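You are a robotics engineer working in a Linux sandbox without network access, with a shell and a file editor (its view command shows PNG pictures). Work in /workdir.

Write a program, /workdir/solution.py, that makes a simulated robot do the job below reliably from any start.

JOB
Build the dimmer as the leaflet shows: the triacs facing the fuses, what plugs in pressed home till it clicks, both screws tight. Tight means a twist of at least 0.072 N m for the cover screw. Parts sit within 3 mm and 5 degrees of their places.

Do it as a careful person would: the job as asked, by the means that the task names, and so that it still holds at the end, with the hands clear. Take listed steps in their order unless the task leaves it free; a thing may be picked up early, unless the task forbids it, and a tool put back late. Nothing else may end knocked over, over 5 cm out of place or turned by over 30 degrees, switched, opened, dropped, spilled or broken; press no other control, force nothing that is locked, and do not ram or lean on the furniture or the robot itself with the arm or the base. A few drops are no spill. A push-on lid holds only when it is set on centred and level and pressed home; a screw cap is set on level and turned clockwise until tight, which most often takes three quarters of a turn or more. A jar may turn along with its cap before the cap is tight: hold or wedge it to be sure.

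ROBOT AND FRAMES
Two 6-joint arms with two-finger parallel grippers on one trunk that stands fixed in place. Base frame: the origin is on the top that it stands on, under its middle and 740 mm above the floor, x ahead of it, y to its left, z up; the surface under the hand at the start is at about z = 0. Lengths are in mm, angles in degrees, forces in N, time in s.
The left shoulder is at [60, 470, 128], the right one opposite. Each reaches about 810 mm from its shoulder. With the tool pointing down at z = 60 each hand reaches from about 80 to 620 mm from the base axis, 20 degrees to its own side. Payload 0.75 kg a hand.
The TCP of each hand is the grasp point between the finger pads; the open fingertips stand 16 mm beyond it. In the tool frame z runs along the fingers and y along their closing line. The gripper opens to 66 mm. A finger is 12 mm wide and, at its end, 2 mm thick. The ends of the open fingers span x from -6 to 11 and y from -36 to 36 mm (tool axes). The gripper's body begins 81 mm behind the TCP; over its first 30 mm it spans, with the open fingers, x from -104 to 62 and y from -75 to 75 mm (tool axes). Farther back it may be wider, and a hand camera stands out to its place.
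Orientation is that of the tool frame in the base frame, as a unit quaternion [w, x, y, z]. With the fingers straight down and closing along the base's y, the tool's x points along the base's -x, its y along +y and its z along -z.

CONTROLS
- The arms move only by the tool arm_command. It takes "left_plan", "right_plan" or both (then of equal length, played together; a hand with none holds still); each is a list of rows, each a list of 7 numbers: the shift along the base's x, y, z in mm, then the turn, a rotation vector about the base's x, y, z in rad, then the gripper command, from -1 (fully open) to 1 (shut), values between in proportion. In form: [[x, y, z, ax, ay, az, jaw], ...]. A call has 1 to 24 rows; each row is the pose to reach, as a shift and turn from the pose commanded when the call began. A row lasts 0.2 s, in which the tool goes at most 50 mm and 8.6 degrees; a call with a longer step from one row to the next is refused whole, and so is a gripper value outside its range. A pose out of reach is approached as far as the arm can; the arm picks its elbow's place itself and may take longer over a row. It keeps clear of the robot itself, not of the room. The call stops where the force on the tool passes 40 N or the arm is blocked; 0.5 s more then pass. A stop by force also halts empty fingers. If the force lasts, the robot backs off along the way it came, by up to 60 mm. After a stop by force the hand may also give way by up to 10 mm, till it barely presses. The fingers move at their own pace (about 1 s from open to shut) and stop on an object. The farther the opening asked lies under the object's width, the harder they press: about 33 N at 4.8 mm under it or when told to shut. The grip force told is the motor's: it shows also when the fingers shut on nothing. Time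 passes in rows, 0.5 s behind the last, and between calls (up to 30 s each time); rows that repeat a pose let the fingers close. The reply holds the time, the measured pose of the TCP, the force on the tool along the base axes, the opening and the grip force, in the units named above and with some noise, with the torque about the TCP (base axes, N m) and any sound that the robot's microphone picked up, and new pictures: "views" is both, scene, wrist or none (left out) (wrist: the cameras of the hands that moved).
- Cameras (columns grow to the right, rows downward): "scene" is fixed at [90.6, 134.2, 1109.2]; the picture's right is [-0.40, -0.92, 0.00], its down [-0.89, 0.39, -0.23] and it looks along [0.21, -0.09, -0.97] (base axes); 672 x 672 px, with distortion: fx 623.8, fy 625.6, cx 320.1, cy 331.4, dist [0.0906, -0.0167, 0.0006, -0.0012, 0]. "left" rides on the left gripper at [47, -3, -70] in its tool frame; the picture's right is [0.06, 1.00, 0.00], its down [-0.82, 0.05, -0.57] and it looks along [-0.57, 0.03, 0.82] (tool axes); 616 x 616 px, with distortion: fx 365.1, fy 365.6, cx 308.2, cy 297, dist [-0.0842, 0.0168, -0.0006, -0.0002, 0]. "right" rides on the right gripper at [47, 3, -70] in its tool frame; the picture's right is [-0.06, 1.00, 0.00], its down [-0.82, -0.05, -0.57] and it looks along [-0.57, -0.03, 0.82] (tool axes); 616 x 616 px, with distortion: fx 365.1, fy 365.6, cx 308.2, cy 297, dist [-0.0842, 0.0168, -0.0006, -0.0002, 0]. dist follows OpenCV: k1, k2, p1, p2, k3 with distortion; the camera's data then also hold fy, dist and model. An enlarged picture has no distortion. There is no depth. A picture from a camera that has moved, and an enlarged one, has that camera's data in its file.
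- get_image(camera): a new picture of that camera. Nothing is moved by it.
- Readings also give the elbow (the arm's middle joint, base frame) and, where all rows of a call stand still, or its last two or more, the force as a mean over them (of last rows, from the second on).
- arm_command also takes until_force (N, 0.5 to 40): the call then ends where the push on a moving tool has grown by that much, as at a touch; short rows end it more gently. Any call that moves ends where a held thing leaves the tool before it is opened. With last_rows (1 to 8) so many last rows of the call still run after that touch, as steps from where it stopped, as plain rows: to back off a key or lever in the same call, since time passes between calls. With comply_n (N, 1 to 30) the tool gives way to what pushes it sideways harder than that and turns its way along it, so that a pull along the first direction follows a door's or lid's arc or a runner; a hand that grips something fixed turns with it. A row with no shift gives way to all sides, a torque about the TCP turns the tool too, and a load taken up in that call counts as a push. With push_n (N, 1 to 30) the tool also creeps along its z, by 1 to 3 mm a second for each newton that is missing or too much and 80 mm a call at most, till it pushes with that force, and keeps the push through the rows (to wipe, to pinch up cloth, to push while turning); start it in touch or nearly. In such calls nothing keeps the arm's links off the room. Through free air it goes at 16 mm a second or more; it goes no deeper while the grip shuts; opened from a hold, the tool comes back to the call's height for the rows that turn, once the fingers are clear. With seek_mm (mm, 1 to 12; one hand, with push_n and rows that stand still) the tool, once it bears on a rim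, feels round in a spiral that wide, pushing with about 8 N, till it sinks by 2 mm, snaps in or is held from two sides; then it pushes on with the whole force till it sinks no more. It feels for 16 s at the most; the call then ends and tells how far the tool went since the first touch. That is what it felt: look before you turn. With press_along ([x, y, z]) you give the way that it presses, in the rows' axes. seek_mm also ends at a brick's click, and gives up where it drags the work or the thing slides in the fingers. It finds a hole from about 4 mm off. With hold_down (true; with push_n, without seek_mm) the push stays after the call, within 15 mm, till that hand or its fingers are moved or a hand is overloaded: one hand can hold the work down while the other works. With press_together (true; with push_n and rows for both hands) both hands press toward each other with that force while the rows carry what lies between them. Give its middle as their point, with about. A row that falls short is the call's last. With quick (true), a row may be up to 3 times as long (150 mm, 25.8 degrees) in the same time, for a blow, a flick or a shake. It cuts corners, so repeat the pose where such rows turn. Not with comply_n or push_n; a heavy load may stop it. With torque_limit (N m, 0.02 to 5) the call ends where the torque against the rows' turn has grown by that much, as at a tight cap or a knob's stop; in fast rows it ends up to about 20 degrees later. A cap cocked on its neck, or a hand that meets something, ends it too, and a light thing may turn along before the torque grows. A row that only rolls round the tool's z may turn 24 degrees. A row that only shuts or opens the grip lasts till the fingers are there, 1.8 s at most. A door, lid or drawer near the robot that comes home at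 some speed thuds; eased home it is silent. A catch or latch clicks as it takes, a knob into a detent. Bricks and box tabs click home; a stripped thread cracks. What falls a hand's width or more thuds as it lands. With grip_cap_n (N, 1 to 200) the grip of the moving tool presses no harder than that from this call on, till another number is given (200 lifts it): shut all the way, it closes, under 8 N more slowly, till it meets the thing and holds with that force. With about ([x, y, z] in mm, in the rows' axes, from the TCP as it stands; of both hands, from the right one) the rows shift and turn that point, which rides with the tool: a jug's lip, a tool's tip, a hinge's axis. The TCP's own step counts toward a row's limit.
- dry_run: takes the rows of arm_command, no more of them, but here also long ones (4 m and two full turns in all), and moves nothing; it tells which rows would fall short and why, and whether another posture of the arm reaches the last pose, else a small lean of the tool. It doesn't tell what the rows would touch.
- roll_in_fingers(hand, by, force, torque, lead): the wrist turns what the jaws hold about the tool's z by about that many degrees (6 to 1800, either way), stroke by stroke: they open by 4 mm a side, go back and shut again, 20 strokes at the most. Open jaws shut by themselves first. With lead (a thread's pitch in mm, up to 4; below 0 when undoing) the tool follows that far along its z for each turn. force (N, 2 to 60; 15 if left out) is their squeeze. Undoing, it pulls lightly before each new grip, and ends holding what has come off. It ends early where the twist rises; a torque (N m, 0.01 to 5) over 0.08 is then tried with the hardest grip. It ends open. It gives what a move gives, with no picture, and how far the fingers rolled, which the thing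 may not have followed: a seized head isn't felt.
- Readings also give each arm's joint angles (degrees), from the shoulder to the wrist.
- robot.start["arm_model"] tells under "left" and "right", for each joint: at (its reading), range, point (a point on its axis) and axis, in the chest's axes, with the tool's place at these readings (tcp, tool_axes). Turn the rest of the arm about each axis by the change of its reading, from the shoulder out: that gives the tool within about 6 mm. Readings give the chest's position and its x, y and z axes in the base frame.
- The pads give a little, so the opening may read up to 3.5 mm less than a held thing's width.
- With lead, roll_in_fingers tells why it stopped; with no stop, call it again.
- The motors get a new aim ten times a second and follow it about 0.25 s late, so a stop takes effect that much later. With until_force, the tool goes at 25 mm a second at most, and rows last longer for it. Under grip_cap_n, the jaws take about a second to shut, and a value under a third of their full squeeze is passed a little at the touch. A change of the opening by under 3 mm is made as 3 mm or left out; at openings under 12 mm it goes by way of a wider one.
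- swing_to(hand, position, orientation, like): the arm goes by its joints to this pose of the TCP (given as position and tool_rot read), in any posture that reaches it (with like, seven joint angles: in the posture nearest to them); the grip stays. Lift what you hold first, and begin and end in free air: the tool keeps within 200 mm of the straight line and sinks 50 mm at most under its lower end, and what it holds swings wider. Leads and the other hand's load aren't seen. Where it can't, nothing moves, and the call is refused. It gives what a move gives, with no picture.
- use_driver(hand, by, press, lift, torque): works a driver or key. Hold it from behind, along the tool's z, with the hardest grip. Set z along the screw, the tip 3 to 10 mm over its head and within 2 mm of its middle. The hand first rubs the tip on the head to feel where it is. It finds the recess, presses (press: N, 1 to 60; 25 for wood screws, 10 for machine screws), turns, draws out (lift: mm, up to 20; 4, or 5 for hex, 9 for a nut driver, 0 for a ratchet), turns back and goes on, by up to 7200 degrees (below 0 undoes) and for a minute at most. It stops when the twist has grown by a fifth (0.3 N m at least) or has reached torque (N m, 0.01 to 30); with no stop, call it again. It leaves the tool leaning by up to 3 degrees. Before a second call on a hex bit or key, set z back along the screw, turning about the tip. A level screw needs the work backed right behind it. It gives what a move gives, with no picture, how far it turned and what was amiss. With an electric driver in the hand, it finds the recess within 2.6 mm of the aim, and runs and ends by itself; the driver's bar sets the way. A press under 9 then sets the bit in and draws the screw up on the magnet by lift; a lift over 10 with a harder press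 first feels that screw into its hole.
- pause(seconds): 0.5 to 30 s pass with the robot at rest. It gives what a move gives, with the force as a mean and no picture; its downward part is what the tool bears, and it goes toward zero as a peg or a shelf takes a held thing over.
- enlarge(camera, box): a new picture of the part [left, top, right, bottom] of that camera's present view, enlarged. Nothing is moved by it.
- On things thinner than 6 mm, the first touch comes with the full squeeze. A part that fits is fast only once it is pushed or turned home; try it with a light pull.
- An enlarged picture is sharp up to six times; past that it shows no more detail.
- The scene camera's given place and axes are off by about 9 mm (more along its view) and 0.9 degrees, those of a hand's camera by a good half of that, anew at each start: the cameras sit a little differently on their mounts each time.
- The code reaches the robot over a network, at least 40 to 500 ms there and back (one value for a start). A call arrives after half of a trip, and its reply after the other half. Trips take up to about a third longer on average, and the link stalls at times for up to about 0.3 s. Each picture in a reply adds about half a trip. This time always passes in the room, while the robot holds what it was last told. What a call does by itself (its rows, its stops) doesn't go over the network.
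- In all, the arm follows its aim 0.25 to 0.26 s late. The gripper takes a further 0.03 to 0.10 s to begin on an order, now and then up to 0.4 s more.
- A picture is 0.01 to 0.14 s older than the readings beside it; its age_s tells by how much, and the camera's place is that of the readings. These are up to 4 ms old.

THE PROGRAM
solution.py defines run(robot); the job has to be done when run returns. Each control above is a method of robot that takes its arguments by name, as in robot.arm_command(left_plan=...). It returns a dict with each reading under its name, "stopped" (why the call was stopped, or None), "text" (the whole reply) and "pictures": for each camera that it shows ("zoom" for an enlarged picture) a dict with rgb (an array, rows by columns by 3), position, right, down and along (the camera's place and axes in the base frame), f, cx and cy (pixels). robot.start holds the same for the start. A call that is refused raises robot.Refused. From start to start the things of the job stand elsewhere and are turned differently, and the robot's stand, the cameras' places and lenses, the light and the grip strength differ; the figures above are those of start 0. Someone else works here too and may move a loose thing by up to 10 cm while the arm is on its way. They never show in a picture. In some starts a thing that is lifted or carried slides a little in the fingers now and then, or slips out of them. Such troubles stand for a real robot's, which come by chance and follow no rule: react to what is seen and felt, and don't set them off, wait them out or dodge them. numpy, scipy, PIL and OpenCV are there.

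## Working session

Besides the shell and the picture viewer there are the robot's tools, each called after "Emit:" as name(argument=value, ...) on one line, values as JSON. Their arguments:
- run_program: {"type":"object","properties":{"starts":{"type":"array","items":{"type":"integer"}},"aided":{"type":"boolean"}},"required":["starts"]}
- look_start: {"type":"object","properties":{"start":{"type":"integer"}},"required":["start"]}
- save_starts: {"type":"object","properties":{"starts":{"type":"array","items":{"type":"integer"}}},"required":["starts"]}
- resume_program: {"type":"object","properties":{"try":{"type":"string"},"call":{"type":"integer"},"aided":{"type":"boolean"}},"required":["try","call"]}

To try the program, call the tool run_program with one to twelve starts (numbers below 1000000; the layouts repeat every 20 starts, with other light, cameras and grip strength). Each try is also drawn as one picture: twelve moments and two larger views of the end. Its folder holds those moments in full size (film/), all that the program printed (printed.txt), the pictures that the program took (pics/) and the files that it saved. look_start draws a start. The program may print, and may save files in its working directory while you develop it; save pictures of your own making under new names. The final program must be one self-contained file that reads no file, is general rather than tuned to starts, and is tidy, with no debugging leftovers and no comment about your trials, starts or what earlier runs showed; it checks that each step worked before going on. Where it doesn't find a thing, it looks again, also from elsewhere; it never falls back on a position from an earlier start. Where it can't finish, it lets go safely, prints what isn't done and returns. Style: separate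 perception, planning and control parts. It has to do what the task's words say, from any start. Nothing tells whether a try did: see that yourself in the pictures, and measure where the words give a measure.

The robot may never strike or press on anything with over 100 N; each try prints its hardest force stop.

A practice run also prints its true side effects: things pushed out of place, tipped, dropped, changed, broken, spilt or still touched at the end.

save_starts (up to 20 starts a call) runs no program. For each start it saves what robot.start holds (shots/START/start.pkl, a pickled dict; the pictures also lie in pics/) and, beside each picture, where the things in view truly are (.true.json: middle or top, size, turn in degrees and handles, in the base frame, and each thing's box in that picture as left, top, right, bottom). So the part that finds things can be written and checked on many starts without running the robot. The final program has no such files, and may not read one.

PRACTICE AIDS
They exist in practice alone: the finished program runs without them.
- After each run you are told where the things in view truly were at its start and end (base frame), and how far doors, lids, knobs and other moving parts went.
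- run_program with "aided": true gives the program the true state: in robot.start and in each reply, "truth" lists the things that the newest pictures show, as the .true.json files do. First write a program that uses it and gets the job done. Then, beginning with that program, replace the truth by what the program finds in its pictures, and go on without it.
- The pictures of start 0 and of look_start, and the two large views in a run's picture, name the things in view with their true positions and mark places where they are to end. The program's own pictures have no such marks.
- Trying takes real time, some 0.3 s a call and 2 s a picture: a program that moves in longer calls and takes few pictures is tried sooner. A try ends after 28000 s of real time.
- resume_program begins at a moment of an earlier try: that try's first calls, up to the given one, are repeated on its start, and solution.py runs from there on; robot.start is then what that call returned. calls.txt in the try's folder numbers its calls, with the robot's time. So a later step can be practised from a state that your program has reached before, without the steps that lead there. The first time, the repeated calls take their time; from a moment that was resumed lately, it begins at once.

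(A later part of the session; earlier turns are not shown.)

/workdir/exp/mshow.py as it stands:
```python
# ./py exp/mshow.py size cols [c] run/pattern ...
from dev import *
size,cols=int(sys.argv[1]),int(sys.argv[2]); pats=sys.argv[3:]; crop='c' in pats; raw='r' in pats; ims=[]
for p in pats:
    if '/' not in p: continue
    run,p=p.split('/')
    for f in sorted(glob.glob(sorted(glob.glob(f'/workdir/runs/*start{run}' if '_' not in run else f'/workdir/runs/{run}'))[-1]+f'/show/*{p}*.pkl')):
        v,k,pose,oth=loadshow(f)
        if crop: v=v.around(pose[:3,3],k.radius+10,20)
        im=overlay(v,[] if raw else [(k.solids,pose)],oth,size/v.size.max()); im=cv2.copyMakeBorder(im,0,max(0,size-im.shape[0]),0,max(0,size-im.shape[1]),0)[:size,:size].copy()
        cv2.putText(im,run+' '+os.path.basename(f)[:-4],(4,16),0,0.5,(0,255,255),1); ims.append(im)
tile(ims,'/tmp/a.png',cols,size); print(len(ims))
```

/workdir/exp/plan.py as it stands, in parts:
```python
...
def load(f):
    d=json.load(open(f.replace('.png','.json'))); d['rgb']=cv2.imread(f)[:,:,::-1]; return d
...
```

```bash
cd /workdir; for r in runs/05[024]_*; do echo -n "$(basename $r): "; sed -E 's/ +/ /g; s/\[ /[/g; s/ \]/]/g' $r/log.txt | awk '/STEP 14/{f=1} /STEP 16/{f=0} f' | awk '/MOVE/{m=($NF=="True")} /STEP/{printf "| "} m&&/lowered -0.8/{printf "%s %s %s ", $4,$5,$6} /seated/{printf "s%s ", $3}' | cut -c1-230; echo; done
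```

```text
050_start101: | [1.67 -0.76 1.99] s0.86 | [-0.09 -0.42 -0.06] s0.9 

050_start102: | [0.04 -0.31 -0.08] s0.88 | [0.46 0.2 4.52] [0.99 -0.36 4.44] [0.9 -0.42 3.77] [0.45 0.34 3.67] [-0. 0.24 0.83] s0.85 

050_start103: | [-0.61 -0.26 0.42] s0.8 | [-0.11 -0.89 2.5] s0.82 

050_start104: | [0.2 0.03 1.3] s0.33 s0.34 [4.99 -1.39 7.5] [-0.94 1.67 1.24] s0.31 s0.29 

050_start105: | [-0.37 -0.29 1.09] s0.79 | [-0.59 -0.21 2.] s0.83 

050_start106: | [-0.25 -0.65 0.81] s0.78 | [-0.58 -0.07 0.44] s0.8 

050_start107: | [0.6 -0.45 0.26] s0.8 | [-0.38 0.16 1.69] s0.83 

050_start108: | [0.12 0.13 0.88] s0.82 | [-0.13 -0.02 0.67] s0.85 

050_start109: | [0.18 0.17 6.5] [0.48 0.37 6.02] [1.15 0.33 5.84] [0.54 1.63 -0.36] s0.58 | [0.93 0.9 2.99] [0.57 0.32 5.97] [1.23 -0.25 1.96] s0.7 

050_start110: | [0.13 -0.17 1.33] s0.88 | [0.22 -0.13 2.79] [1.46 -1. 6.64] [-0.18 -0.6 0.39] s0.81 

052_start111: 
052_start112: 
052_start113: 
052_start114: | [3.46 -1.52 7.12] [4.53 0.08 6.32] [1.06 -1.18 1.16] s0.43 | [-0.11 -0.28 1.06] s0.79 

052_start115: | [0.64 0.19 0.39] s0.8 | [-0.06 0.41 5.56] [-0.1 0.14 4.22] [0.64 0.66 7.46] [1.37 -0.32 7.86] [-0.21 -0.35 0.86] s0.84 

052_start116: 
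052_start117: | [-0.11 -0.58 0.26] s0.83 | [-0.44 -0.14 1.06] s0.85 

052_start118: 
052_start119: | [-0.5 -0.23 0.99] s0.86 | [-0.08 0.32 0.75] s0.91 

052_start122: | [1.15 0.06 3.48] [0.89 0.03 2.52] s0.88 | [-0.31 -0.91 1.81] s0.81 

054_start120: | [0.02 -0.5 0.59] s0.9 | [-0.58 -0.07 0.62] s0.84 

054_start124: | [0.14 -0.14 7.23] [0.11 -0.61 3.84] [1.03 -0.18 6.76] [-0.36 -2.59 5.7] [0.49 -1.18 5.8] [-0.23 -2.02 3.89] [-0.14 0.38 2.25] s0.19 s0.31 [1.1 -0.53 3.74] [-0.93 1.6 -1.02] [-0.1 -0.07 0.83] s0.81 | 

054_start131: 
054_start132: 
054_start133: | [-0.17 -0.53 3.64] [0.59 -0.33 0.91] s0.72 | [0.28 0.6 4.63] [-0.28 0.07 1.9] s0.85 

054_start134: | [2.28 -2.41 5.93] [0.06 -0.03 0.54] s0.3 s0.32 [-0.13 1.48 -0.48] [2.12 -1.16 4.41] [0.52 -0.2 6.72] [0.82 0.42 6.56] [0.6 -0.49 6.04] [-0.29 0.05 5.63] [0.56 -1.44 5.2] [0.92 -1.5 2.94] [0.15 -0.8 2.99] [0.73 -0.45 -0.66] 

054_start136: | [-0.54 -0. -0.02] s0.79 | [-0.25 0.32 0.16] s0.8 

054_start137: | [-0.2 -0.19 1.46] s0.93 | [-0.7 0.35 -0.39] s0.59 

054_start138: | [-0.16 -0.49 -0.06] s0.86 | [-0.41 0.14 0.4] s0.86 

054_start142: | [1.77 -1.74 7.25] [1.56 -4.58 6.2] [0.69 -3.38 4.05] [0.55 -0.06 1.72] s0.4 s0.37 [1.6 0.03 3.18] [0.71 0.08 2.55] s0.69 | 
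```

```bash
cd /workdir; sed -n 60,135p src/c_models.py
```

```text
def board_shape():
    top = BOARD_THICKNESS
    solids = [box(178, 126, 0, top, PCB), box(30, 26.5, 1, 27.2, BLUE, 0, 3), *socket(28.7, 20.6, top, 5, BLACK, 0, 46),
              *socket(26.7, 11.6, top, 4, BLACK, 0, -28), *socket(26.7, 11.6, top, 4, BLACK, 0, -50)]
    for s in SIDES:
        x = s * 47
        solids += [*socket(26.6, 18.6, top, 5.3, IVORY, x, 46),
                   lathe([(1, 4.5), (14.7, 4.5), (17.7, 3)], IVORY, x, 12),
                   box(13.6, 13.6, 1, 14.2, (45, 85, 65), x, -50), rod(4, 1, 21, STEEL, x, -50), rod(3, 1, 62, STEEL, x, -50),
                   rod(6, top - 0.02, top + 0.02, TABLE, s * 80, solid=False)]
        for a, b in (((26, -12), (26, 4)), ((69, 20), (69, 33)), ((76, -58), (76, -30)),
                     ((18, 46), (30, 46)), ((18, -50), (36, -50))):
            solids.append(stripe((s * a[0], a[1]), (s * b[0], b[1]), 2.7, top, TRACE))
        for end in SIDES:
            solids += [box(5.5, 15, 1, 14, STEEL, x + end * 14.5, -22, fit=False),
                       box(1.2, 8, 1, 9.5, STEEL, x + end * 20.2, -22, fit=False)]
    return solids


def cover_shape():
    top = COVER_HEIGHT
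    solids = [box(196, 144, 0, top, BEIGE), box(77.5, 12.8, 70, 79.7, BLACK)]
    for s in SIDES:
        solids += [box(8, 12.8, top - 1, 70, BLACK, s * 34.75), rod(3.3, top - 0.02, top + 0.02, BLACK, s * 80, solid=False),
                   rod(5.05, top - 0.02, top + 0.02, BLACK, s * 47, -50, solid=False)]
        solids += [stripe((s * 25.2, y), (s * 68.8, y), 2.05, top, BLACK) for y in 20.1 + 5.54 * np.arange(5)]
    return solids


def plug(length, width, height, colour, top=None):
    """A block about its middle, chamfered at the foot."""
    foot = -height / 2
    return slab([(foot, length - 2 * CHAMFER, width - 2 * CHAMFER), (foot + CHAMFER, length, width),
                 (-foot if top is None else top, length, width)], colour)


def triac_shape():
    fins = [box(1.5, 12, -9, 17, BLACK, x, 3) for x in np.linspace(-12.25, 12.25, 7)]
    stubs = [box(1.5, 4, -9, 17, BLACK, s * x, -7) for s in SIDES for x in (8.2, 12.25)]
    return [plug(26, 18, 34, RED, -9), box(26, 2.4, -9, 17, BLACK, 0, -4), *fins, *stubs]


def terminal_shape():
    windows = [box(4.8, 0.2, 0.0, 4.8, BLACK, x, s * 7, solid=False) for x in (-9, 0, 9) for s in SIDES]
    screws = [rod(2.3, 10.4, 10.7, STEEL, x, solid=False, shiny=True) for x in (-9, 0, 9)]
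    return [plug(30, 14, 21, GREEN), *windows, *screws]


def holder_shape():
    posts = [box(3, 6, 1, 9.3, CARD, s * 22 + e * 7.5, y) for s in SIDES for e in SIDES for y in (-11.8, 11.8)]
    return [box(74, 30, 0, 5.8, CARD), *posts]


def block_shape():
    return [box(70, 30, 0, 10, CARD), *(rod(2.6, 9.98, 10.02, BLACK, s * 20, solid=False) for s in SIDES)]


def screw_shape():
    return [lathe([(0, 4.5), (3, 4.5), (4, 3.6)], STEEL, shiny=True),
            lathe([(-12, 1.6), (-11, 2.3), (0, 2.3)], STEEL, shiny=True),
            rod(3.6, 3.98, 4.02, STEEL, solid=False), rod(2.88, 4.0, 4.04, STEEL, solid=False, shiny=True)]


def driver_shape():
    return [lathe([(-102, 0.8), (-99, 2.7), (-84, 2.9)], BLACK), rod(3, -84, 3, STEEL, shiny=True),
            squarish([(2, 5.6), (5.6, 10.8), (9.5, 12.5), (27, 12)], YELLOW),
            squarish([(27, 12), (44, 15.15), (54, 15.65), (86.5, 16)], RUBBER),
            squarish([(86.5, 16), (92, 15.75), (96.5, 14.6), (100, 11.3), (102, 6)], YELLOW)]


FACES = ((0, 1, 0), (0, -1, 0), (0, 0, 1), (1, 0, 0), (-1, 0, 0), (0, 0, -1))
HALF_TURNS = (rot_x(180), rot_y(180), rot_z(180))

BASE = Kind("base", base_shape(), [(GREY, (0, -14, PLATE_TOP), 175)])
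```

```bash
cd /workdir; cat src/e_fitting.py; sed -n 95,149p src/f_finding.py
```

```text
# ======================================================================================
# Perception, part 1: pictures, and the pose of a known shape from its edges
# ======================================================================================

WARMTH = np.array([1.0, 0.0, -1.0], np.float32)


def tone(rgb):
    """Logarithmic colour, in which a step at an edge depends little on exposure and colour cast."""
    return np.log(np.asarray(rgb, np.float32) + 18.0)


class View:
    """A picture with its lens, the best known pose of its camera (x right, y down, z ahead) and the fingers in it."""

    def __init__(self, picture):
        self.rgb, self.fingers = np.ascontiguousarray(picture["rgb"]), []
        self.focal = np.array([picture["f"], picture.get("fy", picture["f"])], float)
        self.centre = np.array([picture["cx"], picture["cy"]], float) - 0.5
        self.dist = np.array(picture.get("dist", np.zeros(5)), float)
        axes = np.array([picture["right"], picture["down"], picture["along"]], float).T
        self.pose = frame(Rotation.from_matrix(axes).as_matrix(), picture["position"])
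        self.size = np.array(self.rgb.shape[1::-1])
        self._tones = {}

    def remade(self, rgb, focal, centre):
        """A view from the same camera with other pixels."""
        view = copy.copy(self)
        view.rgb, view.focal, view.centre, view._tones = rgb, focal, centre, {}
        view.size = np.array(rgb.shape[1::-1])
        return view

    def around(self, point, radius, detail=6.0):
        """The part of the view within a radius of a point, with at most `detail` pixels to the mm."""
        middle, half = self.project(point), radius * self.scale(point) * 1.3 + 8
        low = np.clip(middle - half, 0, self.size - 8).astype(int)
        high = np.clip(middle + half, low + 8, self.size).astype(int)
        rgb = self.rgb[low[1]:high[1], low[0]:high[0]]
        size = np.maximum(((high - low) * min(1.0, detail / self.scale(point))).round().astype(int), 4)
        shrink = size / (high - low)
        return self.remade(cv2.resize(rgb, size, interpolation=cv2.INTER_AREA), self.focal * shrink,
                           (self.centre - low + 0.5) * shrink - 0.5)

    def smoothed(self, blur):
        if -blur not in self._tones:
            self._tones[-blur] = cv2.GaussianBlur(np.float32(self.rgb), (0, 0), blur)
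        return self._tones[-blur]

    def tones(self, blur):
        if blur not in self._tones:
            self._tones[blur] = cv2.GaussianBlur(tone(self.rgb), (0, 0), blur)
        return self._tones[blur]

    def project(self, points):
        local = apply(inverse(self.pose), points)
        plane = np.clip(local[..., :2] / np.maximum(local[..., 2:], 1.0), -2.0, 2.0)
        x, y = plane[..., 0], plane[..., 1]
        k1, k2, p1, p2, k3 = self.dist
        r2 = np.minimum(x * x + y * y, 1.6)
        gain = 1 + r2 * (k1 + r2 * (k2 + r2 * k3))
        bent = np.stack([x * gain + 2 * p1 * x * y + p2 * (r2 + 2 * x * x),
                         y * gain + p1 * (r2 + 2 * y * y) + 2 * p2 * x * y], -1)
        return bent * self.focal + self.centre

    def rays(self, pixels):
        plane = (np.asarray(pixels, float).reshape(-1, 1, 2) - self.centre) / self.focal
        if self.dist.any():
            plane = cv2.undistortPoints(plane, np.eye(3), self.dist)
        rays = np.c_[plane[:, 0], np.ones(len(plane))] @ self.pose[:3, :3].T
        return rays / np.linalg.norm(rays, axis=1, keepdims=True)

    def on_level(self, pixels, z):
        """Where the rays through the pixels meet the level plane at height z."""
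        rays = self.rays(pixels)
        return self.pose[:3, 3] + rays * ((z - self.pose[2, 3]) / np.minimum(rays[:, 2:], -1e-3))

    def contains(self, pixels, margin=0.0):
        return ((pixels >= margin) & (pixels <= self.size - 1 - margin)).all(-1)

    def scale(self, point):
        """Pixels per mm at a point."""
        return self.focal[0] / max(apply(inverse(self.pose), point)[2], 10.0)


def sample(image, pixels):
    """Bilinear samples of an image at an array of pixel positions with two leading axes."""
    pixels = pixels.astype(np.float32)
    return cv2.remap(image, pixels[..., 0], pixels[..., 1], cv2.INTER_LINEAR, borderMode=cv2.BORDER_REPLICATE)


class Outline:
    """Points on the visible edges of a shape, each with the colour step that is expected across it."""

    def __init__(self, view, solids, pose, others=(), spacing=4.0, limit=900, faintest=0.2):
        edges, eye = solids.edges, apply(inverse(pose), view.pose[:3, 3])
        sight = eye - (edges[:, :3] + edges[:, 3:6]) / 2
        front_a, front_b = (edges[:, 6:9] * sight).sum(1) > 0, (edges[:, 9:12] * sight).sum(1) > 0
        edges = edges[(front_a != front_b) | (front_a & (edges[:, 12] > 0))]
        ends = view.project(apply(pose, edges[:, :6].reshape(-1, 2, 3)))
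        lengths = np.minimum(np.linalg.norm(ends[:, 1] - ends[:, 0], axis=1), 1500.0)
        totals = np.r_[0.0, np.cumsum(lengths)]
        marks = np.arange(spacing / 2, totals[-1], max(spacing, totals[-1] / (4 * limit)))
        which = np.searchsorted(totals, marks, side="right") - 1
        share = ((marks - totals[which]) / lengths[which])[:, None]
        self.edges, self.ways = which, edges[which, 3:6] - edges[which, :3]
        self.points = edges[which, :3] + share * self.ways
        self.ways /= np.linalg.norm(self.ways, axis=1, keepdims=True)
        self.steps, self.shiny = np.zeros_like(self.points), np.zeros(len(self.points), bool)
        self._keep(view.contains(view.project(apply(pose, self.points)), 4))
        if len(self.points):
            self._expect(view, solids, pose, others, faintest)
        if len(self.points) > limit:
            self._keep(np.linspace(0, len(self.points) - 1, limit).astype(int))

    def _keep(self, which):
        self.points, self.edges, self.ways = self.points[which], self.edges[which], self.ways[which]
        self.steps, self.shiny = self.steps[which], self.shiny[which]

    def _expect(self, view, solids, pose, others, faintest):
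        pixels, normals = self.seen(view, pose)
        rays = view.rays(np.vstack([pixels - 0.7 * normals, pixels + 0.7 * normals]))
        depth, colour, shiny, owner = cast(view.pose[:3, 3], rays, [(solids, pose), *others])
        depth, colour, owner = depth.reshape(2, -1), tone(colour).reshape(2, -1, 3), owner.reshape(2, -1)
        distance = np.linalg.norm(apply(pose, self.points) - view.pose[:3, 3], axis=1)
        slack = 0.6 + 3.0 * distance / view.focal[0]
        open_to, own = depth > distance - slack, (owner == 0) & (np.abs(depth - distance) < slack + 2.5)
        visible = own.any(0) & open_to.any(0) & (open_to | own).all(0)
        self.steps, shiny = colour[1] - colour[0], shiny.reshape(2, -1)
        self.shiny, size = shiny.any(0), np.linalg.norm(self.steps, axis=1)
        self._keep(visible & ((shiny[0] != shiny[1]) | (size >= faintest)))

    def seen(self, view, pose):
        """Pixel positions of the points and the edges' normals in the picture."""
        pixels = view.project(apply(pose, self.points))
        along = view.project(apply(pose, self.points + 0.1 * self.ways)) - pixels
        along /= np.linalg.norm(along, axis=1, keepdims=True) + 1e-12
        return pixels, along[:, ::-1] * (-1, 1)

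    def agreement(self, changes):
        """How far measured colour changes (points along the last axis but one) go the expected way."""
        size = np.linalg.norm(self.steps, axis=1) + 1e-9
        along, power = (changes * (self.steps / size[:, None])).sum(-1), (changes ** 2).sum(-1)
        across = np.sqrt(np.maximum(power - along ** 2, 0.0))
        warming = (changes @ WARMTH) * np.clip(8 * (self.steps @ WARMTH), -2.0, 2.0)
        return np.where(self.shiny, 0.4 * np.sqrt(power) + warming, (along - 0.5 * across) / np.clip(size, 0.4, 1.0))

    def scores(self, view, poses, width):
        """Rates trial poses by the colour steps found within `width` pixels of the edges."""
        _, normals = self.seen(view, poses[len(poses) // 2])
        pixels = view.project(np.einsum("kij,nj->kni", poses[:, :3, :3], self.points) + poses[:, None, :3, 3])
        image = view.tones(max(0.7, round(0.6 * width, 1)))
        changes = sample(image, pixels + width * normals) - sample(image, pixels - width * normals)
        return np.clip(self.agreement(changes), 0.0, 0.6).mean(1) / 0.6

    def match(self, view, pose, reach):
        """For each point, the offset along its normal to the likeliest edge, and whether there is one."""
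        pixels, normals = self.seen(view, pose)
        offsets = np.arange(-reach - 1.5, reach + 1.51, 0.5)
        image, tangents = view.smoothed(0.7), normals[:, ::-1] * (1, -1)
        line = pixels + offsets[:, None, None] * normals
        profile = sum(sample(image, line + t * tangents) for t in (-1.2, 0.0, 1.2)) / 3
        strength = self.agreement((profile[4:] - profile[:-4]) / (0.5 * (profile.min(0) + profile.max(0)) + 18.0))
        offsets, middle = offsets[3:-3], strength[1:-1]
        peaks = (middle >= strength[:-2]) & (middle > strength[2:]) & (middle > 0.09)
        merit = np.where(peaks, np.minimum(middle, 0.7) * np.exp(-0.5 * (offsets[:, None] / (0.7 * reach)) ** 2), 0.0)
        best, column = merit.argmax(0), np.arange(len(pixels))
        before, at, after = strength[best, column], middle[best, column], strength[best + 2, column]
        fraction = np.clip(0.5 * (after - before) / np.maximum(2 * at - before - after, 1e-6), -0.5, 0.5)
        return pixels, normals, offsets[best] + 0.5 * fraction, merit.max(0) > 0


class Fit:
    """A measured pose: `quality` is the share of edge points found, `information` its inverse covariance."""

    def __init__(self, pose, quality=0.0, count=0, information=None):
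        self.pose, self.quality, self.count, self.information = pose, quality, count, information


def fit_edges(view, solids, pose, sigma, others=(), reach=6.0, basis=None):
    """Refines a pose on the picture's edges; sigma is its spread along and about the axes of a basis (else the base's)."""
    prior, within = pose, inverse(shift(*pose[:3, 3]) if basis is None else basis) @ pose
    axes = np.kron(np.eye(2), within[:3, :3])
    axes[:3, 3:] = np.cross(within[:3, 3], within[:3, :3].T).T
    stiffness = axes.T @ np.diag(1 / np.asarray(sigma) ** 2) @ axes
    nudges = [from_twist(row) for row in np.diag([0.01] * 3 + [1e-4] * 3)]
    result = Fit(pose)
    for stage in (reach, max(2.5, reach / 2), 2.0):
        outline = Outline(view, solids, pose, others)
        if len(outline.points) < 8:
            return Fit(pose)
        for _ in range(2):
            pixels, normals, offsets, found = outline.match(view, pose, stage)
            slopes = np.stack([((view.project(apply(pose @ nudge, outline.points)) - pixels) * normals).sum(1)
                               for nudge in nudges], 1) / ([0.01] * 3 + [1e-4] * 3)
            pull = stiffness @ to_twist(inverse(pose) @ prior)
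            trust = min(1.0, 60.0 / max(found.sum(), 1)) / math.hypot(0.5, 0.2 * view.scale(pose[:3, 3])) ** 2
            step = np.zeros(6)
            for width in np.linspace(stage, max(0.6, stage / 4), 6):
                weights = trust * found / (1 + ((offsets - slopes @ step) / width) ** 2) ** 2
                information = slopes.T @ (slopes * weights[:, None])
                step = np.linalg.solve(information + stiffness, slopes.T @ (weights * offsets) + pull)
            pose = pose @ from_twist(step)
            good = found & (np.abs(offsets - slopes @ step) < 1.2)
            result = Fit(pose, good.mean(), int(good.sum()), information)
    return result


def search_edges(view, solids, pose, trials, width, others=()):
    """The best of some trial poses near a pose, judged by the edges that show at that pose."""
    outline = Outline(view, solids, pose, others, limit=300)
    if len(outline.points) < 8:
        return pose, 0.0
    trials = np.array(trials)
    scores = np.concatenate([outline.scores(view, part, width)
                             for part in np.array_split(trials, 1 + len(trials) // 1500)])
    return trials[scores.argmax()], float(scores.max())


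def slides(pose, axes, reach, step):
    """Trial poses on a square grid along two directions."""
    ticks = np.arange(-round(reach / step), round(reach / step) + 1) * step
    return [moved(pose, a * axes[0] + b * axes[1]) for a in ticks for b in ticks]

def swung(poses, angles):
    return [frame(rot_z(angle)[:3, :3] @ pose[:3, :3], pose[:3, 3]) for pose in poses for angle in angles]


def track(view, kind, guess, others, reach, swing=6.0, sigma=RESTING, drop=0.0):
    """Measures a resting thing that is within `reach` mm of a guess (and `drop` mm in height)."""
    view = view.around(guess[:3, 3], kind.radius + reach)
    pose, step, scale = guess, reach / 4, view.scale(guess[:3, 3])
    if kind.turns == 0 and abs(guess[2, 2]) > 0.9:
        swing, sigma = 0.0, np.r_[sigma[:5], 1e-3]
    while True:
        trials = swung(slides(pose, np.eye(3), 4 * step, step), np.unique(np.linspace(-swing, swing, 5)))
        trials = [moved(trial, height * UP) for trial in trials for height in np.unique(np.linspace(-drop, drop, 3))]
        pose, _ = search_edges(view, kind.solids, pose, trials, max(1.5, 0.8 * step * scale), others)
        if step * scale < 3.0:
            return fit_edges(view, kind.solids, pose, sigma, others, 4.0)
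        step, swing, drop = step / 3, swing / 2, drop / 2


def track_either(view, kind, guess, *arguments):
    """As track, but a large thing, whose outline is alike after a half turn, is tried both ways round."""
    middle = apply(guess, (kind.corners.min(0) + kind.corners.max(0)) / 2)
    return max((track(view, kind, turned(guess, rot_z(turn), middle), *arguments)
                for turn in (0, 180)[:1 + (kind in (BASE, *LARGE))]), key=lambda fit: fit.count)


def track_held(view, kind, guess, others, basis):
    """Measures a thing between the fingers, whose pads lie at a basis; it takes clear signs to believe that it slid."""
    view = view.around(guess[:3, 3], kind.radius + 12)

    def refit(slips, width, sigma, reach):
        pose, _ = search_edges(view, kind.solids, guess, [basis @ slip @ inverse(basis) @ guess for slip in slips], width, others)
        return fit_edges(view, kind.solids, pose, sigma, others, reach, basis)

    firm = spread((0.6, 0.3, 0.6), (1.0, 1.5, 1.0))
    if kind is SCREW:
        best = refit([shift(x / 4, y / 4) for x, y in itertools.product(range(-12, 13), range(-2, 3))], 1.5, firm, 3)
    else:
        best = fit_edges(view, kind.solids, guess, firm, others, 6, basis)
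        for step in (1.0, 3.0) if best.quality < 0.7 else ():
            slips = [shift(x, 0, z) @ rot_y(angle * min(3.0, 60 / kind.radius))
                     for x, z, angle in itertools.product(np.arange(-4, 5) * step, repeat=3)]
            fit = refit(slips, max(1.5, 0.7 * step * view.scale(guess[:3, 3])), spread((1.5, 0.4, 1.5), (1.5, 5, 1.5)), 4 + 2 * step)
            if fit.quality > best.quality + 0.14 and fit.count > best.count:
                best = fit
    if kind is DRIVER:
        rocking = itertools.product(np.arange(-6, 6.1, 0.3), repeat=2)
        trials = [best.pose @ turned(np.eye(4), rot_y(a) @ rot_x(b), 88 * UP) for a, b in rocking]
        pose, _ = search_edges(view, kind.solids, best.pose, trials, 1.5, others)
        best = fit_edges(view, kind.solids, pose, spread(1.5, 3), others, 3, basis)
    elif kind.turns == 0:
        best.pose = frame(aligning(guess[:3, 2], best.pose[:3, 2])[:3, :3] @ guess[:3, :3], best.pose[:3, 3])
    return best
```

```bash
cd /workdir; ./py exp/mshow.py 400 4 c 124/0531*held 124/0539*held 124/0547*held 124/0564*held 134/0529*held 134/0536*held 142/0617*held 142/0625*held 142/0633*held 142/0643*held; cp /tmp/a.png /tmp/b.png; ./py exp/mshow.py 616 2 r 124/0531*carrier 134/0529*carrier
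```

```text
10
2
```

View /tmp/b.png

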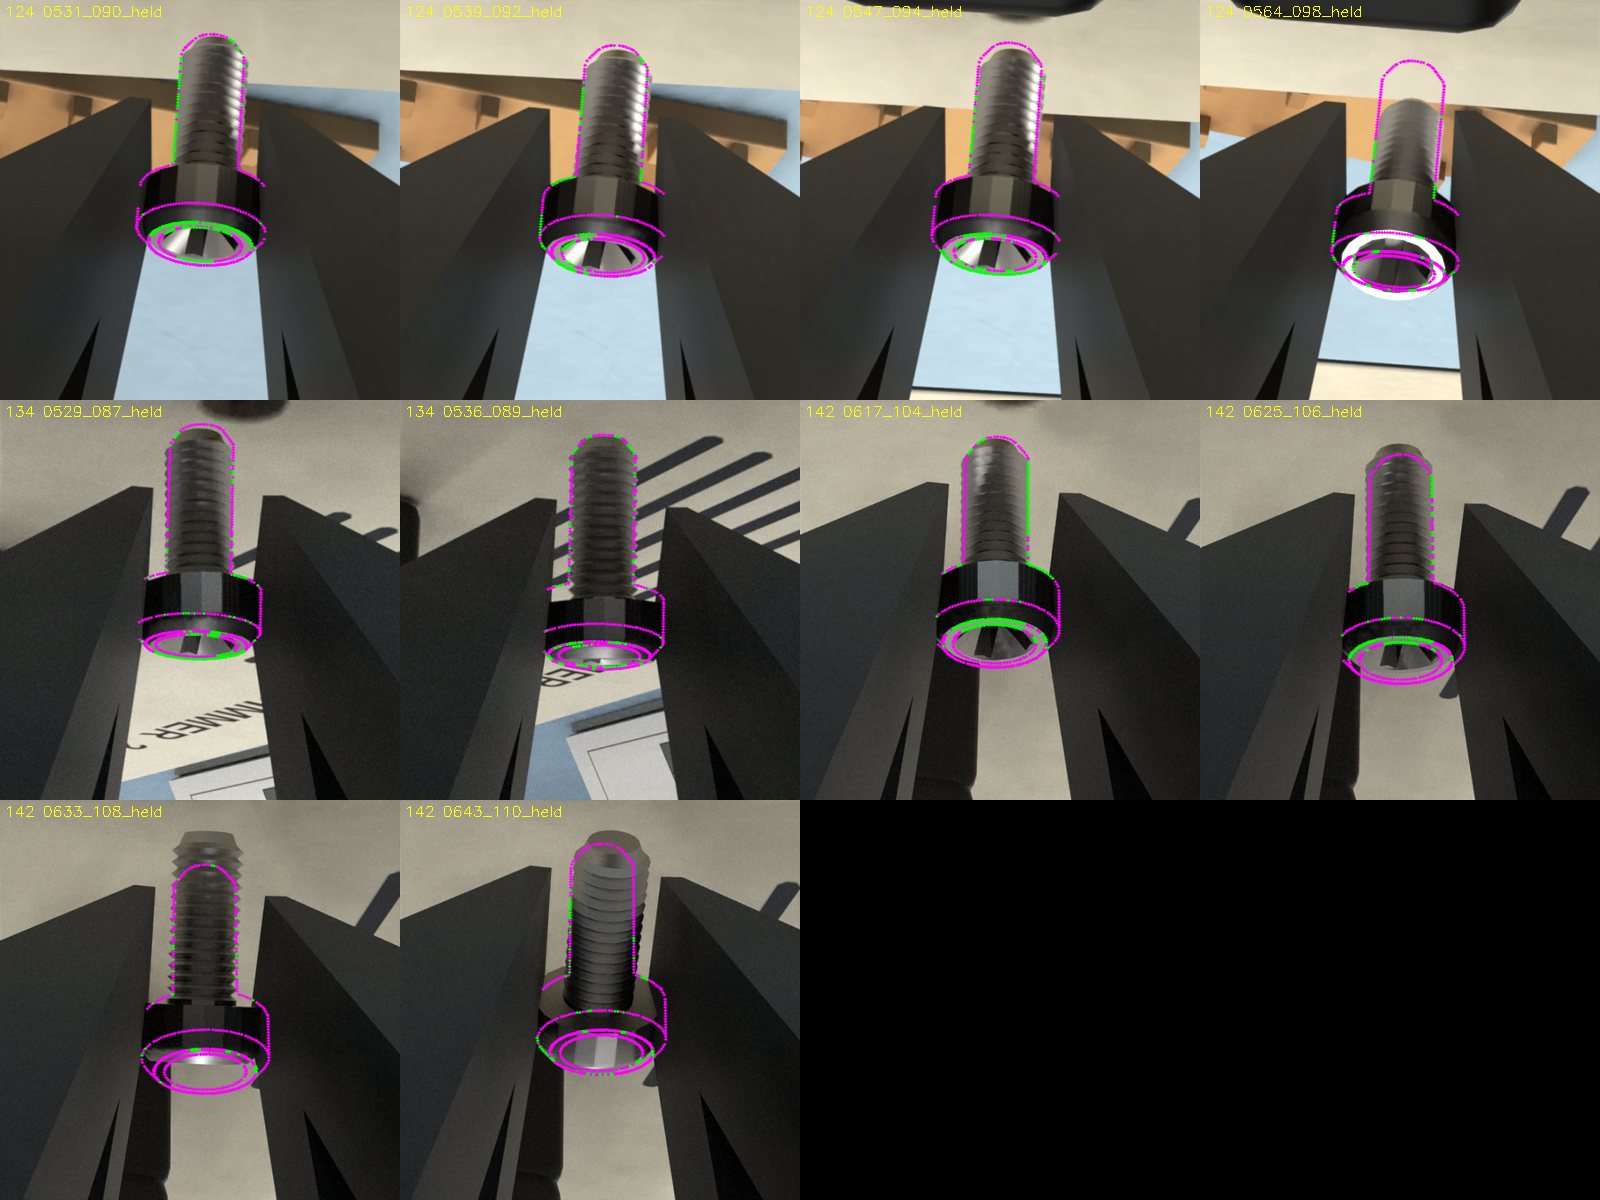

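View /tmp/a.png

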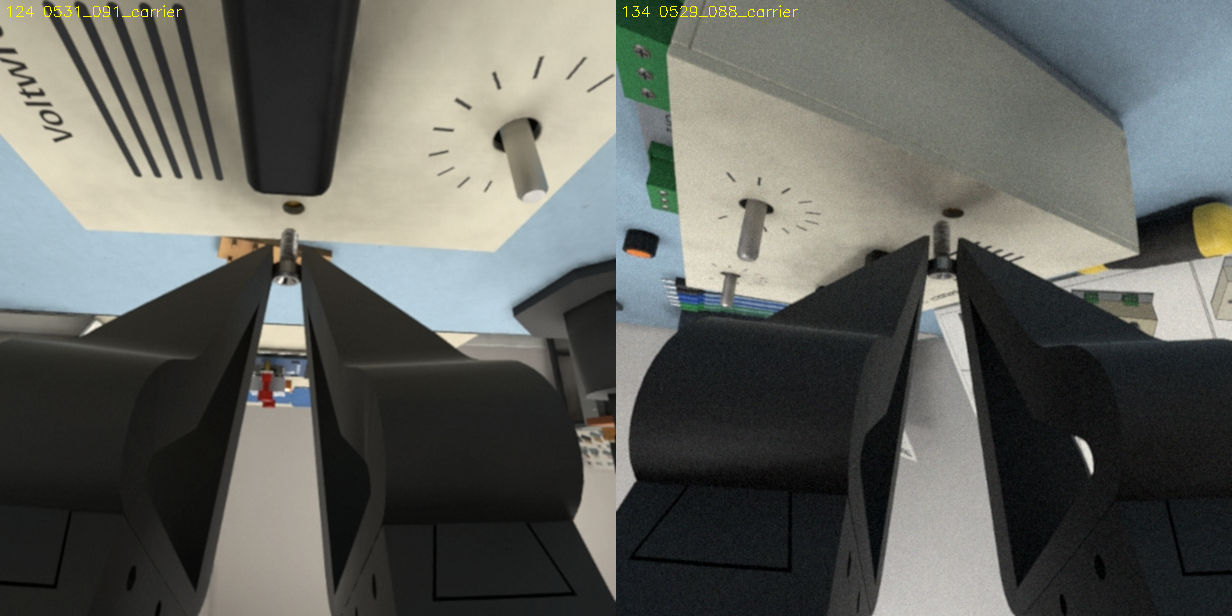

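```bash
cd /workdir; cat exp/harness.py exp/go.py; ls exp; python3 - <<'E'
import json,glob
f=sorted(glob.glob('shots/0/**/*scene*.true.json',recursive=True))[0]
d=json.load(open(f))
for t in (d if isinstance(d,list) else d.get('things',d)):
    if any(k in json.dumps(t) for k in ('screw','cover')): print(json.dumps(t)[:500])
E
```

```text
# ---- dev harness ----
import pickle,time,traceback,os,sys,io,json
np.set_printoptions(precision=2,suppress=True,linewidth=170)
_log=open('log.txt','w')
CFG=json.load(open('/workdir/cfg.json'))
_clock=[0.0,0,0]
def P(*a): print('[%d|%.0f]'%(_clock[1],_clock[0]),*a,file=_log,flush=True)
def tw(T):
    t=to_twist(T); return np.r_[t[:3],np.degrees(t[3:])]
def pack(v):
    return dict(rgb=cv2.imencode('.png',v.rgb)[1],focal=v.focal,centre=v.centre,dist=v.dist,pose=v.pose,fingers=[(f[1],2*abs(f[0][0].points[0,1])) for f in v.fingers])
KINDS={k.name:k for k in STOCK}
_shapes={id(k.solids):k.name for k in STOCK}
def SHOW(tag,view,kind,pose,others):
    os.makedirs('show',exist_ok=True); _clock[2]+=1
    pickle.dump(dict(view=pack(view),kind=kind.name,pose=pose,others=[(_shapes[id(s)],p) for s,p in others if id(s) in _shapes]),open('show/%04d_%03d_%s.pkl'%(_clock[1],_clock[2],tag),'wb'))
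class Spy:
    def __init__(s,robot): s._r=robot; s.start=robot.start; s.Refused=robot.Refused
    def __getattr__(s,name):
        def call(**kw):
            _clock[1]+=1; r=getattr(s._r,name)(**kw); _clock[0]=r.get('clock',_clock[0])
            extra=[l for l in r['text'].split('\n') if l and not l.startswith(('left_','right_','clock','chest','left joints allow','right joints allow'))]
            if extra and name not in('get_image','enlarge'): P(name,'|'.join(extra)[:400])
            return r
        return call
class _Pk(pickle.Pickler):
    def persistent_id(s,o):
        if isinstance(o,Kind): return ('kind',o.name)
        if isinstance(o,Spy): return ('robot',)
        if isinstance(o,type) and o.__name__ in globals() and globals()[o.__name__] is o and o.__name__ not in('Rotation',): return ('class',o.__name__)
def save_state(B):
    for a in (B.left,B.right): a.reply={k:v for k,v in a.reply.items() if k!='pictures'}; a.heard=a.heard[-200:]
    _Pk(open('ck_%d.pkl'%_clock[1],'wb'),2).dump(B); P('CHECKPOINT',_clock[1])
def load_state(f,robot):
    class U(pickle.Unpickler):
        def persistent_load(s,p): return KINDS[p[1]] if p[0]=='kind' else robot if p[0]=='robot' else globals()[p[1]]
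    _clock[1]=int(f.split('ck_')[1][:-4]); B=U(open(f,'rb')).load()
    new=leaflet()
    for a in (B.left,B.right): a.__dict__.setdefault('lead',np.zeros(6)); a.__dict__.setdefault('command',a.__dict__.get('aim')); a.__dict__.setdefault('taken',None); a.__dict__.setdefault('bias',np.zeros(3))
    for k in ('mirages','tried'): B.world.__dict__.setdefault(k,[])
    B.__dict__.setdefault('handled',None)
    for a,b in zip(new,B.seats): a.thing=b.thing
    B.seats=new
    return B
def begin(robot):
    robot=Spy(robot); cfg=CFG
    if cfg.get('ck'): return load_state('/workdir/runs/'+cfg['ck'],robot),cfg
    return Builder(robot),cfg
import resource
_steps,_attempt=Builder.steps,Builder.attempt
def steps(self): return [(f'{i} {s[0]}',*s[1:]) for i,s in enumerate(_steps(self)) if not CFG.get('seats') or i in CFG['seats']]
def attempt(self,words,*a):
    P('STEP',words); r=_attempt(self,words,*a)
    if r: save_state(self)
    return r
Builder.steps,Builder.attempt=steps,attempt
def run(robot):
    try: begin(robot)[0].build()
    except Exception: P(traceback.format_exc())
    P('END rss',resource.getrusage(0).ru_maxrss//1024,'cpu',round(time.process_time()))
bundle.py
dev.py
e1.py
e10.py
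e11.py
e12.py
e13.py
e14.py
e2.py
e20.py
e21.py
e22.py
e23.py
e24.py
e25.py
e26.py
e27.py
e28.py
e29.py
e3.py
e30.py
e4.py
e5.py
e6.py
e7.py
e8.py
e9.py
go.py
harness.py
lib0.py
mshow.py
plan.py
show.py
sub.py
survey.py
t_base.py
t_cal.py
t_cal2.py
t_cal3.py
t_cal4.py
t_cal5.py
t_cov.py
t_cov2.py
t_detect.py
t_disc.py
t_drv.py
t_drv2.py
t_drv3.py
t_drv4.py
t_drv5.py
t_dry.py
t_fb.py
t_fit.py
t_held.py
t_model.py
t_plan.py
t_rel.py
t_sag.py
t_scr.py
t_stock.py
t_tw2.py
t_twin.py
why.py
x_foot.py
x_reach.py
x_tip.py
{"name": "dimmer cover", "centre": [462.0, 466.0, 41.0], "size": [196.0, 144.0, 81.0], "yaw": -88.0, "tilt": 0, "foot_top_z": [0.0, 81.0], "box": [14, 300, 137, 428]}
{"name": "cover screw", "centre": [398.0, 347.0, 3.0], "size": [9.0, 9.0, 16.0], "yaw": 127.0, "tilt": 78, "foot_top_z": [-4.0, 11.0], "box": [141, 370, 151, 375]}
{"name": "cover screw", "centre": [484.0, 275.0, 3.0], "size": [9.0, 9.0, 16.0], "yaw": 21.0, "tilt": 78, "foot_top_z": [-4.0, 11.0], "box": [164, 310, 170, 319]}
```

```bash
cd /workdir; sed -n 1,60p src/c_models.py; sed -n 135,185p src/c_models.py; cat exp/dev.py | head -90
```

```text
# ======================================================================================
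# The dimmer: its parts, and where the leaflet puts them (x right, y back, z up as assembled)
# ======================================================================================

TABLE, BLACK, GREY, STEEL, DULL_STEEL = (122, 143, 157), (30, 30, 32), (128, 132, 137), (120, 118, 117), (78, 76, 74)
WHITE, IVORY, BEIGE, CARD = (195, 195, 188), (185, 175, 150), (192, 190, 173), (165, 130, 90)
RED, ORANGE, COPPER, BRASS, RUBBER = (154, 53, 49), (195, 114, 48), (160, 82, 35), (200, 155, 55), (52, 50, 47)
YELLOW, GREEN, PCB, TRACE, BLUE = (178, 150, 47), (60, 122, 75), (42, 80, 55), (60, 122, 78), (58, 91, 146)

PLATE_TOP = 8.0
BOARD_BOTTOM = PLATE_TOP + 7.0
BOARD_THICKNESS = 1.6
COVER_HEIGHT = 52.0
CHAMFER = 0.85
SIDES = (-1, 1)


class Kind:
    """A sort of thing.

    keys: colours that give it away in a picture, each with the middle and the breadth of its patch.
    ups: the directions of its own frame that can point up when it rests, the usual one first.
    turns: how many turns about its z leave it looking the same (0: any); flips: whether it has no top end.
    twins: turns that leave its outline alike, so that only a close look tells them apart.
    pinch: the point to take it by; spans: its width there along each own axis that the fingers may close along.
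    """

    def __init__(self, name, solids, keys=(), ups=((0, 0, 1),), turns=1, flips=False, twins=(),
                 pinch=(0, 0, 0), spans=None):
        self.name, self.solids, self.keys, self.turns, self.flips = name, Shape(solids), keys, turns, flips
        self.pinch, self.spans = np.array(pinch, float), spans
        self.corners = np.vstack([solid.points for solid in solids])
        self.corners = self.corners[ConvexHull(self.corners).vertices]
        self.radius = np.linalg.norm(self.corners, axis=1).max()
        self.rests = [self.resting(rot_x(180) if up[2] == -1 else aligning(up, UP)) for up in ups]
        count = turns or 48
        self.symmetries = [rot_z(360 * k / count) @ rot_x(flip) for k in range(count) for flip in (0, 180)[:1 + flips]]
        self.twins = [np.eye(4), *twins]
        self.skin = np.vstack([solid.skin(max(3.0, self.radius / 16)) for solid in solids if solid.solid])

    def span(self, hold):
        """Its width between the fingers, given its pose in the hand."""
        return self.spans[np.abs(hold[1, :len(self.spans)]).argmax()]

    def resting(self, pose, level=0.0):
        """The pose lowered or raised until the thing stands on the level."""
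        return moved(pose, (level - apply(pose, self.corners)[:, 2].min()) * UP)


def base_shape():
    top = PLATE_TOP
    solids = [box(196, 172, top - 3, top, GREY, 0, -14), box(195, 171, 0, top - 3, GREY, 0, -14, fit=False)]
    for s in SIDES:
        solids += [box(170, 3.3, top - 1, top + 5, GREY, 0, s * 67.2, fit=False),
                   box(3.3, 120, top - 1, top + 5, GREY, s * 93.2, 0, fit=False),
                   lathe([(top, 4.5), (top + 48.5, 4.5), (top + 50, 3.3)], BRASS, s * 80),
                   rod(6.8, top - 1, BOARD_BOTTOM, BRASS, s * 80),
                   *socket(30.6, 14.6, top, 6, GREEN, s * 47, -86.9)]
    return solids + [rod(4, top - 1, BOARD_BOTTOM, BRASS, x, y) for x in (-60, 0, 60) for y in (-55, 0, 55)]

BASE = Kind("base", base_shape(), [(GREY, (0, -14, PLATE_TOP), 175)])
BOARD = Kind("board", board_shape(), [(BLUE, (0, 3, 22), 32)], pinch=(0, 3, 15), spans=(30, 26.5))
COVER = Kind("cover", cover_shape(), [(BLACK, (0, 0, 76), 38)], pinch=(0, 0, 72), spans=(None, 12))
HOLDER = Kind("fuse holder", holder_shape(), [(CARD, (0, 0, 5), 46)], turns=2, pinch=(0, 0, 3), spans=(None, 30))
BLOCK = Kind("screw block", block_shape(), [(CARD, (0, 0, 9), 48)], turns=2)
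FUSE = Kind("fuse", [rod(4.8, -10, 10, WHITE), *(rod(5, *sorted((s * 10, s * 19)), STEEL, shiny=True) for s in SIDES)],
            [(WHITE, (0, 0, 0), 16)], [(1, 0, 0)], 0, True, spans=(9.6, 9.6))
CHOKE = Kind("choke", [lathe([(s * z, r) for z, r in ((3.6, 12.7), (5.1, 12.3), (6.15, 11.2), (6.5, 9.8)) for s in SIDES], COPPER),
                       rod(5.5, -6.52, 6.52, (55, 48, 45), fit=False, solid=False, shiny=True)],
             [(COPPER, (0, 0, 0), 23)], [(0, 0, 1), (1, 0, 0)], 0, True, spans=(25.4, 25.4))
CAPACITOR = Kind("capacitor", [plug(26, 11, 20, YELLOW)],
                 [(YELLOW, (0, 0, 0), 24)], [FACES[k] for k in (0, 2, 3, 5)], 2, twins=HALF_TURNS[:1],
                 pinch=(0, 0, 3), spans=(26, 11, 20))
RELAY = Kind("relay", [plug(28, 20, 28, ORANGE), box(16, 10, 13.9, 14.3, WHITE, solid=False)],
             [(ORANGE, (0, 0, 0), 31)], [FACES[k] for k in (0, 2, 3, 5)], 2, twins=map(rot_y, (90, 180, 270)),
             pinch=(0, 0, 4), spans=(28, 20, 28))
TRIAC = Kind("triac", triac_shape(), [(RED, (0, 0, -13), 20)], FACES, twins=HALF_TURNS[2:],
             pinch=(0, 0, 4), spans=(26, 18, 34))
TERMINAL = Kind("terminal block", terminal_shape(),
                [(GREEN, (0, 0, 0), 27)], [FACES[k] for k in (0, 2, 3, 5)], 2, twins=HALF_TURNS[:1],
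                pinch=(0, 0, 3.5), spans=(30, 14, 21))
SCREW = Kind("screw", screw_shape(), [(STEEL, (0, 0, -2), 9.5), (DULL_STEEL, (0, 0, -2), 9.5)],
             [(0.978, 0, 0.208), (0, 0, -1)], 0, pinch=(0, 0, 1.4), spans=(9, 9))
KNOB = Kind("knob", [lathe([(-9, 12.2), (8, 12.2), (8.8, 11.2)], BLACK), rod(9.2, 8.7, 8.9, ORANGE, solid=False)],
            [(ORANGE, (0, 0, 9), 16), (BLACK, (0, 0, 0), 23)], [(0, 0, 1), (1, 0, 0), (0, 0, -1)], 0, spans=(24.6, 24.6))
DRIVER = Kind("screwdriver", driver_shape(), [(RUBBER, (0, 0, 56), 44)], [(0.997, 0, 0.076)], 0,
              pinch=(0, 0, 72), spans=(32, 32))
LARGE = (BOARD, COVER)
FLAT = (*LARGE, BASE, HOLDER, BLOCK)
DRIVER_TIP = np.array([0.0, 0.0, -102.0])
SCREW_TOP = np.array([0.0, 0.0, 4.0])


def finger_shape(opening):
    """Both fingers in the tool's frame: the wedges and the heels behind them."""
    solids = []
    for s in SIDES:
        wedge = [(x, y, 16) for x in (-1.4, 8.6) for y in (0, 1.5)] + [(x, y, -36) for x in (-19.8, 19.3) for y in (5.1, 24.2)]
        heel = [(x, y, z) for z, xs in ((-33, (-19, 19)), (-42, (-27, 27)), (-65, (-22, 22))) for x in xs for y in (5, 25)]
        for points, exact in ((wedge, True), (heel, False)):
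            solids.append(Solid([(x, s * (opening / 2 + y), z) for x, y, z in points], (38, 38, 38), fit=exact))
    return Shape(solids)


def hand_shape():
    """The gripper behind its fingers: rail, motor and wrist, hand camera, and the bracket opposite it."""
    bracket = [(-25, -108), (-50, -103), (-88, -88), (-104, -96), (-104, -118), (-70, -135), (-25, -128)]
    return [box(48, 150, -92, -65, BLACK), box(56, 64, -225, -92, BLACK), box(42, 16, -88, -68, BLACK, 42),
            Solid([(x, y, z) for x, z in bracket for y in (-24, 24)])]


import sys,json,glob,pickle,os
def _load(names=None):
    src=''.join(open(f).read() for f in sorted(glob.glob('/workdir/src/[a-y]_*.py')))
    exec(compile(src,'/workdir/all_src.py','exec'),globals())
    open('/workdir/all_src.py','w').write(src)
_load()
DEBUG=False
np.set_printoptions(precision=2,suppress=True,linewidth=170)
def loadpic(f):
    d=json.load(open(f.replace('.png','.json'))); d['rgb']=cv2.imread(f)[:,:,::-1].copy(); return d
def overlay(view,items,others=(),scale=1,gain=1.3,match=True):
    im=cv2.resize(np.clip(view.rgb[:,:,::-1]*float(gain),0,255).astype(np.uint8),None,fx=scale,fy=scale,interpolation=cv2.INTER_CUBIC)
    for k,(s,p) in enumerate(items):
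        o=Outline(view,s,p,list(others)+[it for j,it in enumerate(items) if j!=k],spacing=4,limit=2500)
        if not len(o.points): continue
        px,n,off,found=o.match(view,p,2.0)
        for u,f,d in zip(px,found,off):
            cv2.circle(im,(int(((u[0]+.5)*scale-.5)*16),int(((u[1]+.5)*scale-.5)*16)),14,(0,255,0) if f and abs(d)<1.2 else (255,0,255),-1,cv2.LINE_AA,4)
    return im
def tile(ims,out,cols=3,size=None):
    s=size or max(i.shape[0] for i in ims)
    ims=[cv2.resize(i,(s,s),interpolation=cv2.INTER_AREA) if i.shape[:2]!=(s,s) else i for i in ims]
    while len(ims)%cols: ims.append(np.zeros_like(ims[0]))
    cv2.imwrite(out,np.vstack([np.hstack(ims[i:i+cols]) for i in range(0,len(ims),cols)]))
def qm(q): return Rotation.from_quat([q[1],q[2],q[3],q[0]]).as_matrix()
def tw(T):
    t=to_twist(T); return np.r_[t[:3],np.degrees(t[3:])]
def loadplan(f):
    d=pickle.load(open(f,'rb')); v=View.__new__(View); v.rgb=cv2.imdecode(d['rgb'],1); v.focal,v.centre,v.pose,v.dist,v._tones=d['focal'],d['centre'],d['pose'],np.zeros(5),{}; v.size=np.array(v.rgb.shape[1::-1]); return v
def grid(ims,out,cols,scale=1):
    ims=[cv2.resize(i,None,fx=scale,fy=scale,interpolation=cv2.INTER_AREA) for i in ims]
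    while len(ims)%cols: ims.append(np.zeros_like(ims[0]))
    cv2.imwrite(out,np.vstack([np.hstack(ims[i:i+cols]) for i in range(0,len(ims),cols)]))
def truth(s): return json.load(open(f'/workdir/shots/{s%20}/pics/000_scene.true.json'))['things']
def unpack(d):
    v=View.__new__(View); v.rgb=cv2.imdecode(d['rgb'],1); v.focal,v.centre,v.pose,v.dist,v._tones=d['focal'],d['centre'],d['pose'],d['dist'],{}
    v.size=np.array(v.rgb.shape[1::-1]); v.fingers=[(finger_shape(o),p) for p,o in d['fingers']]; return v
class FakeRobot:
    def __init__(s,n): s.start=pickle.load(open(f'/workdir/shots/{n%20}/start.pkl','rb'))
def fake(n):
    L=Lookout(FakeRobot(n))
    for a in (L.left,L.right):
        def play(rows,a=a,**k): a.aim=a.read=forward(a.side,rows[-1]-a.offsets); a.rows=getattr(a,'rows',0)+len(rows)
        a.play=play; a.look=lambda:None
    return L
KINDS={k.name:k for k in STOCK}
def loadworld(n,W=None):
    W=W or World(); th,W.bare,off=pickle.load(open(f'/tmp/world{n}.pkl','rb')); W.things=[Thing(KINDS[k],p) for k,p in th]; return W
def P(*a): 
    if DEBUG: print(*a)
def SHOW(*a): pass
def loadshow(f):
    d=pickle.load(open(f,'rb')); v=unpack(d['view']); return v,KINDS[d['kind']],d['pose'],[(KINDS[k].solids,p) for k,p in d['others']]+v.fingers
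def loadck(f,robot=None):
    class U(pickle.Unpickler):
        def persistent_load(s,p): return KINDS[p[1]] if p[0]=='kind' else robot if p[0]=='robot' else globals()[p[1]]
    B=U(open(glob.glob('/workdir/runs/'+f)[0],'rb')).load(); new=leaflet()
    for a,b in zip(new,B.seats): a.thing=b.thing
    for a in (B.left,B.right): a.__dict__.setdefault('lead',np.zeros(6)); a.__dict__.setdefault('command',a.__dict__.get('aim'))
    B.seats=new; return B
def wire(view,items,scale,gain=1.2):
    im=cv2.resize(np.clip(view.rgb[:,:,::-1]*float(gain),0,255).astype(np.uint8),None,fx=scale,fy=scale,interpolation=cv2.INTER_CUBIC)
    for solids,pose in items:
        for s in solids:
            for e in s.edges:
                if e[12]:
                    a,b=((view.project(apply(pose,e[:6].reshape(2,3)))+.5)*scale-.5)*16
                    cv2.line(im,tuple(a.astype(int)),tuple(b.astype(int)),(0,0,255),1,cv2.LINE_AA,4)
    return im
def showfiles(run,pat): return sorted(glob.glob(glob.glob(f'/workdir/runs/{run}*')[0]+f'/show/*{pat}*.pkl'))
CFG={}
def sweep_views(run,B,n=12):
    ck=sorted(glob.glob(glob.glob(f'/workdir/runs/{run}')[0]+'/pics/*left.png'))
    a=B.left; k=len(a.calibration.sightings); out=[]
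    for f in ck[1+k:1+k+n]: a.opening=66; out.append(balanced(a.view(loadpic(f))))
    return out
ASKED=[0]
def _rehearse(a,joints):
    ASKED[0]+=1
    pts=apply(forward(a.side,joints-a.offsets),Probe(30).points); r=np.linalg.norm((pts-SHOULDERS[a.side])[:,:2],axis=1)
    return bool((r>np.where(pts[:,2]<80,110,72)).all() and np.linalg.norm(pts[:,:2],axis=1).min()>45)
Arm.rehearse=_rehearse
```

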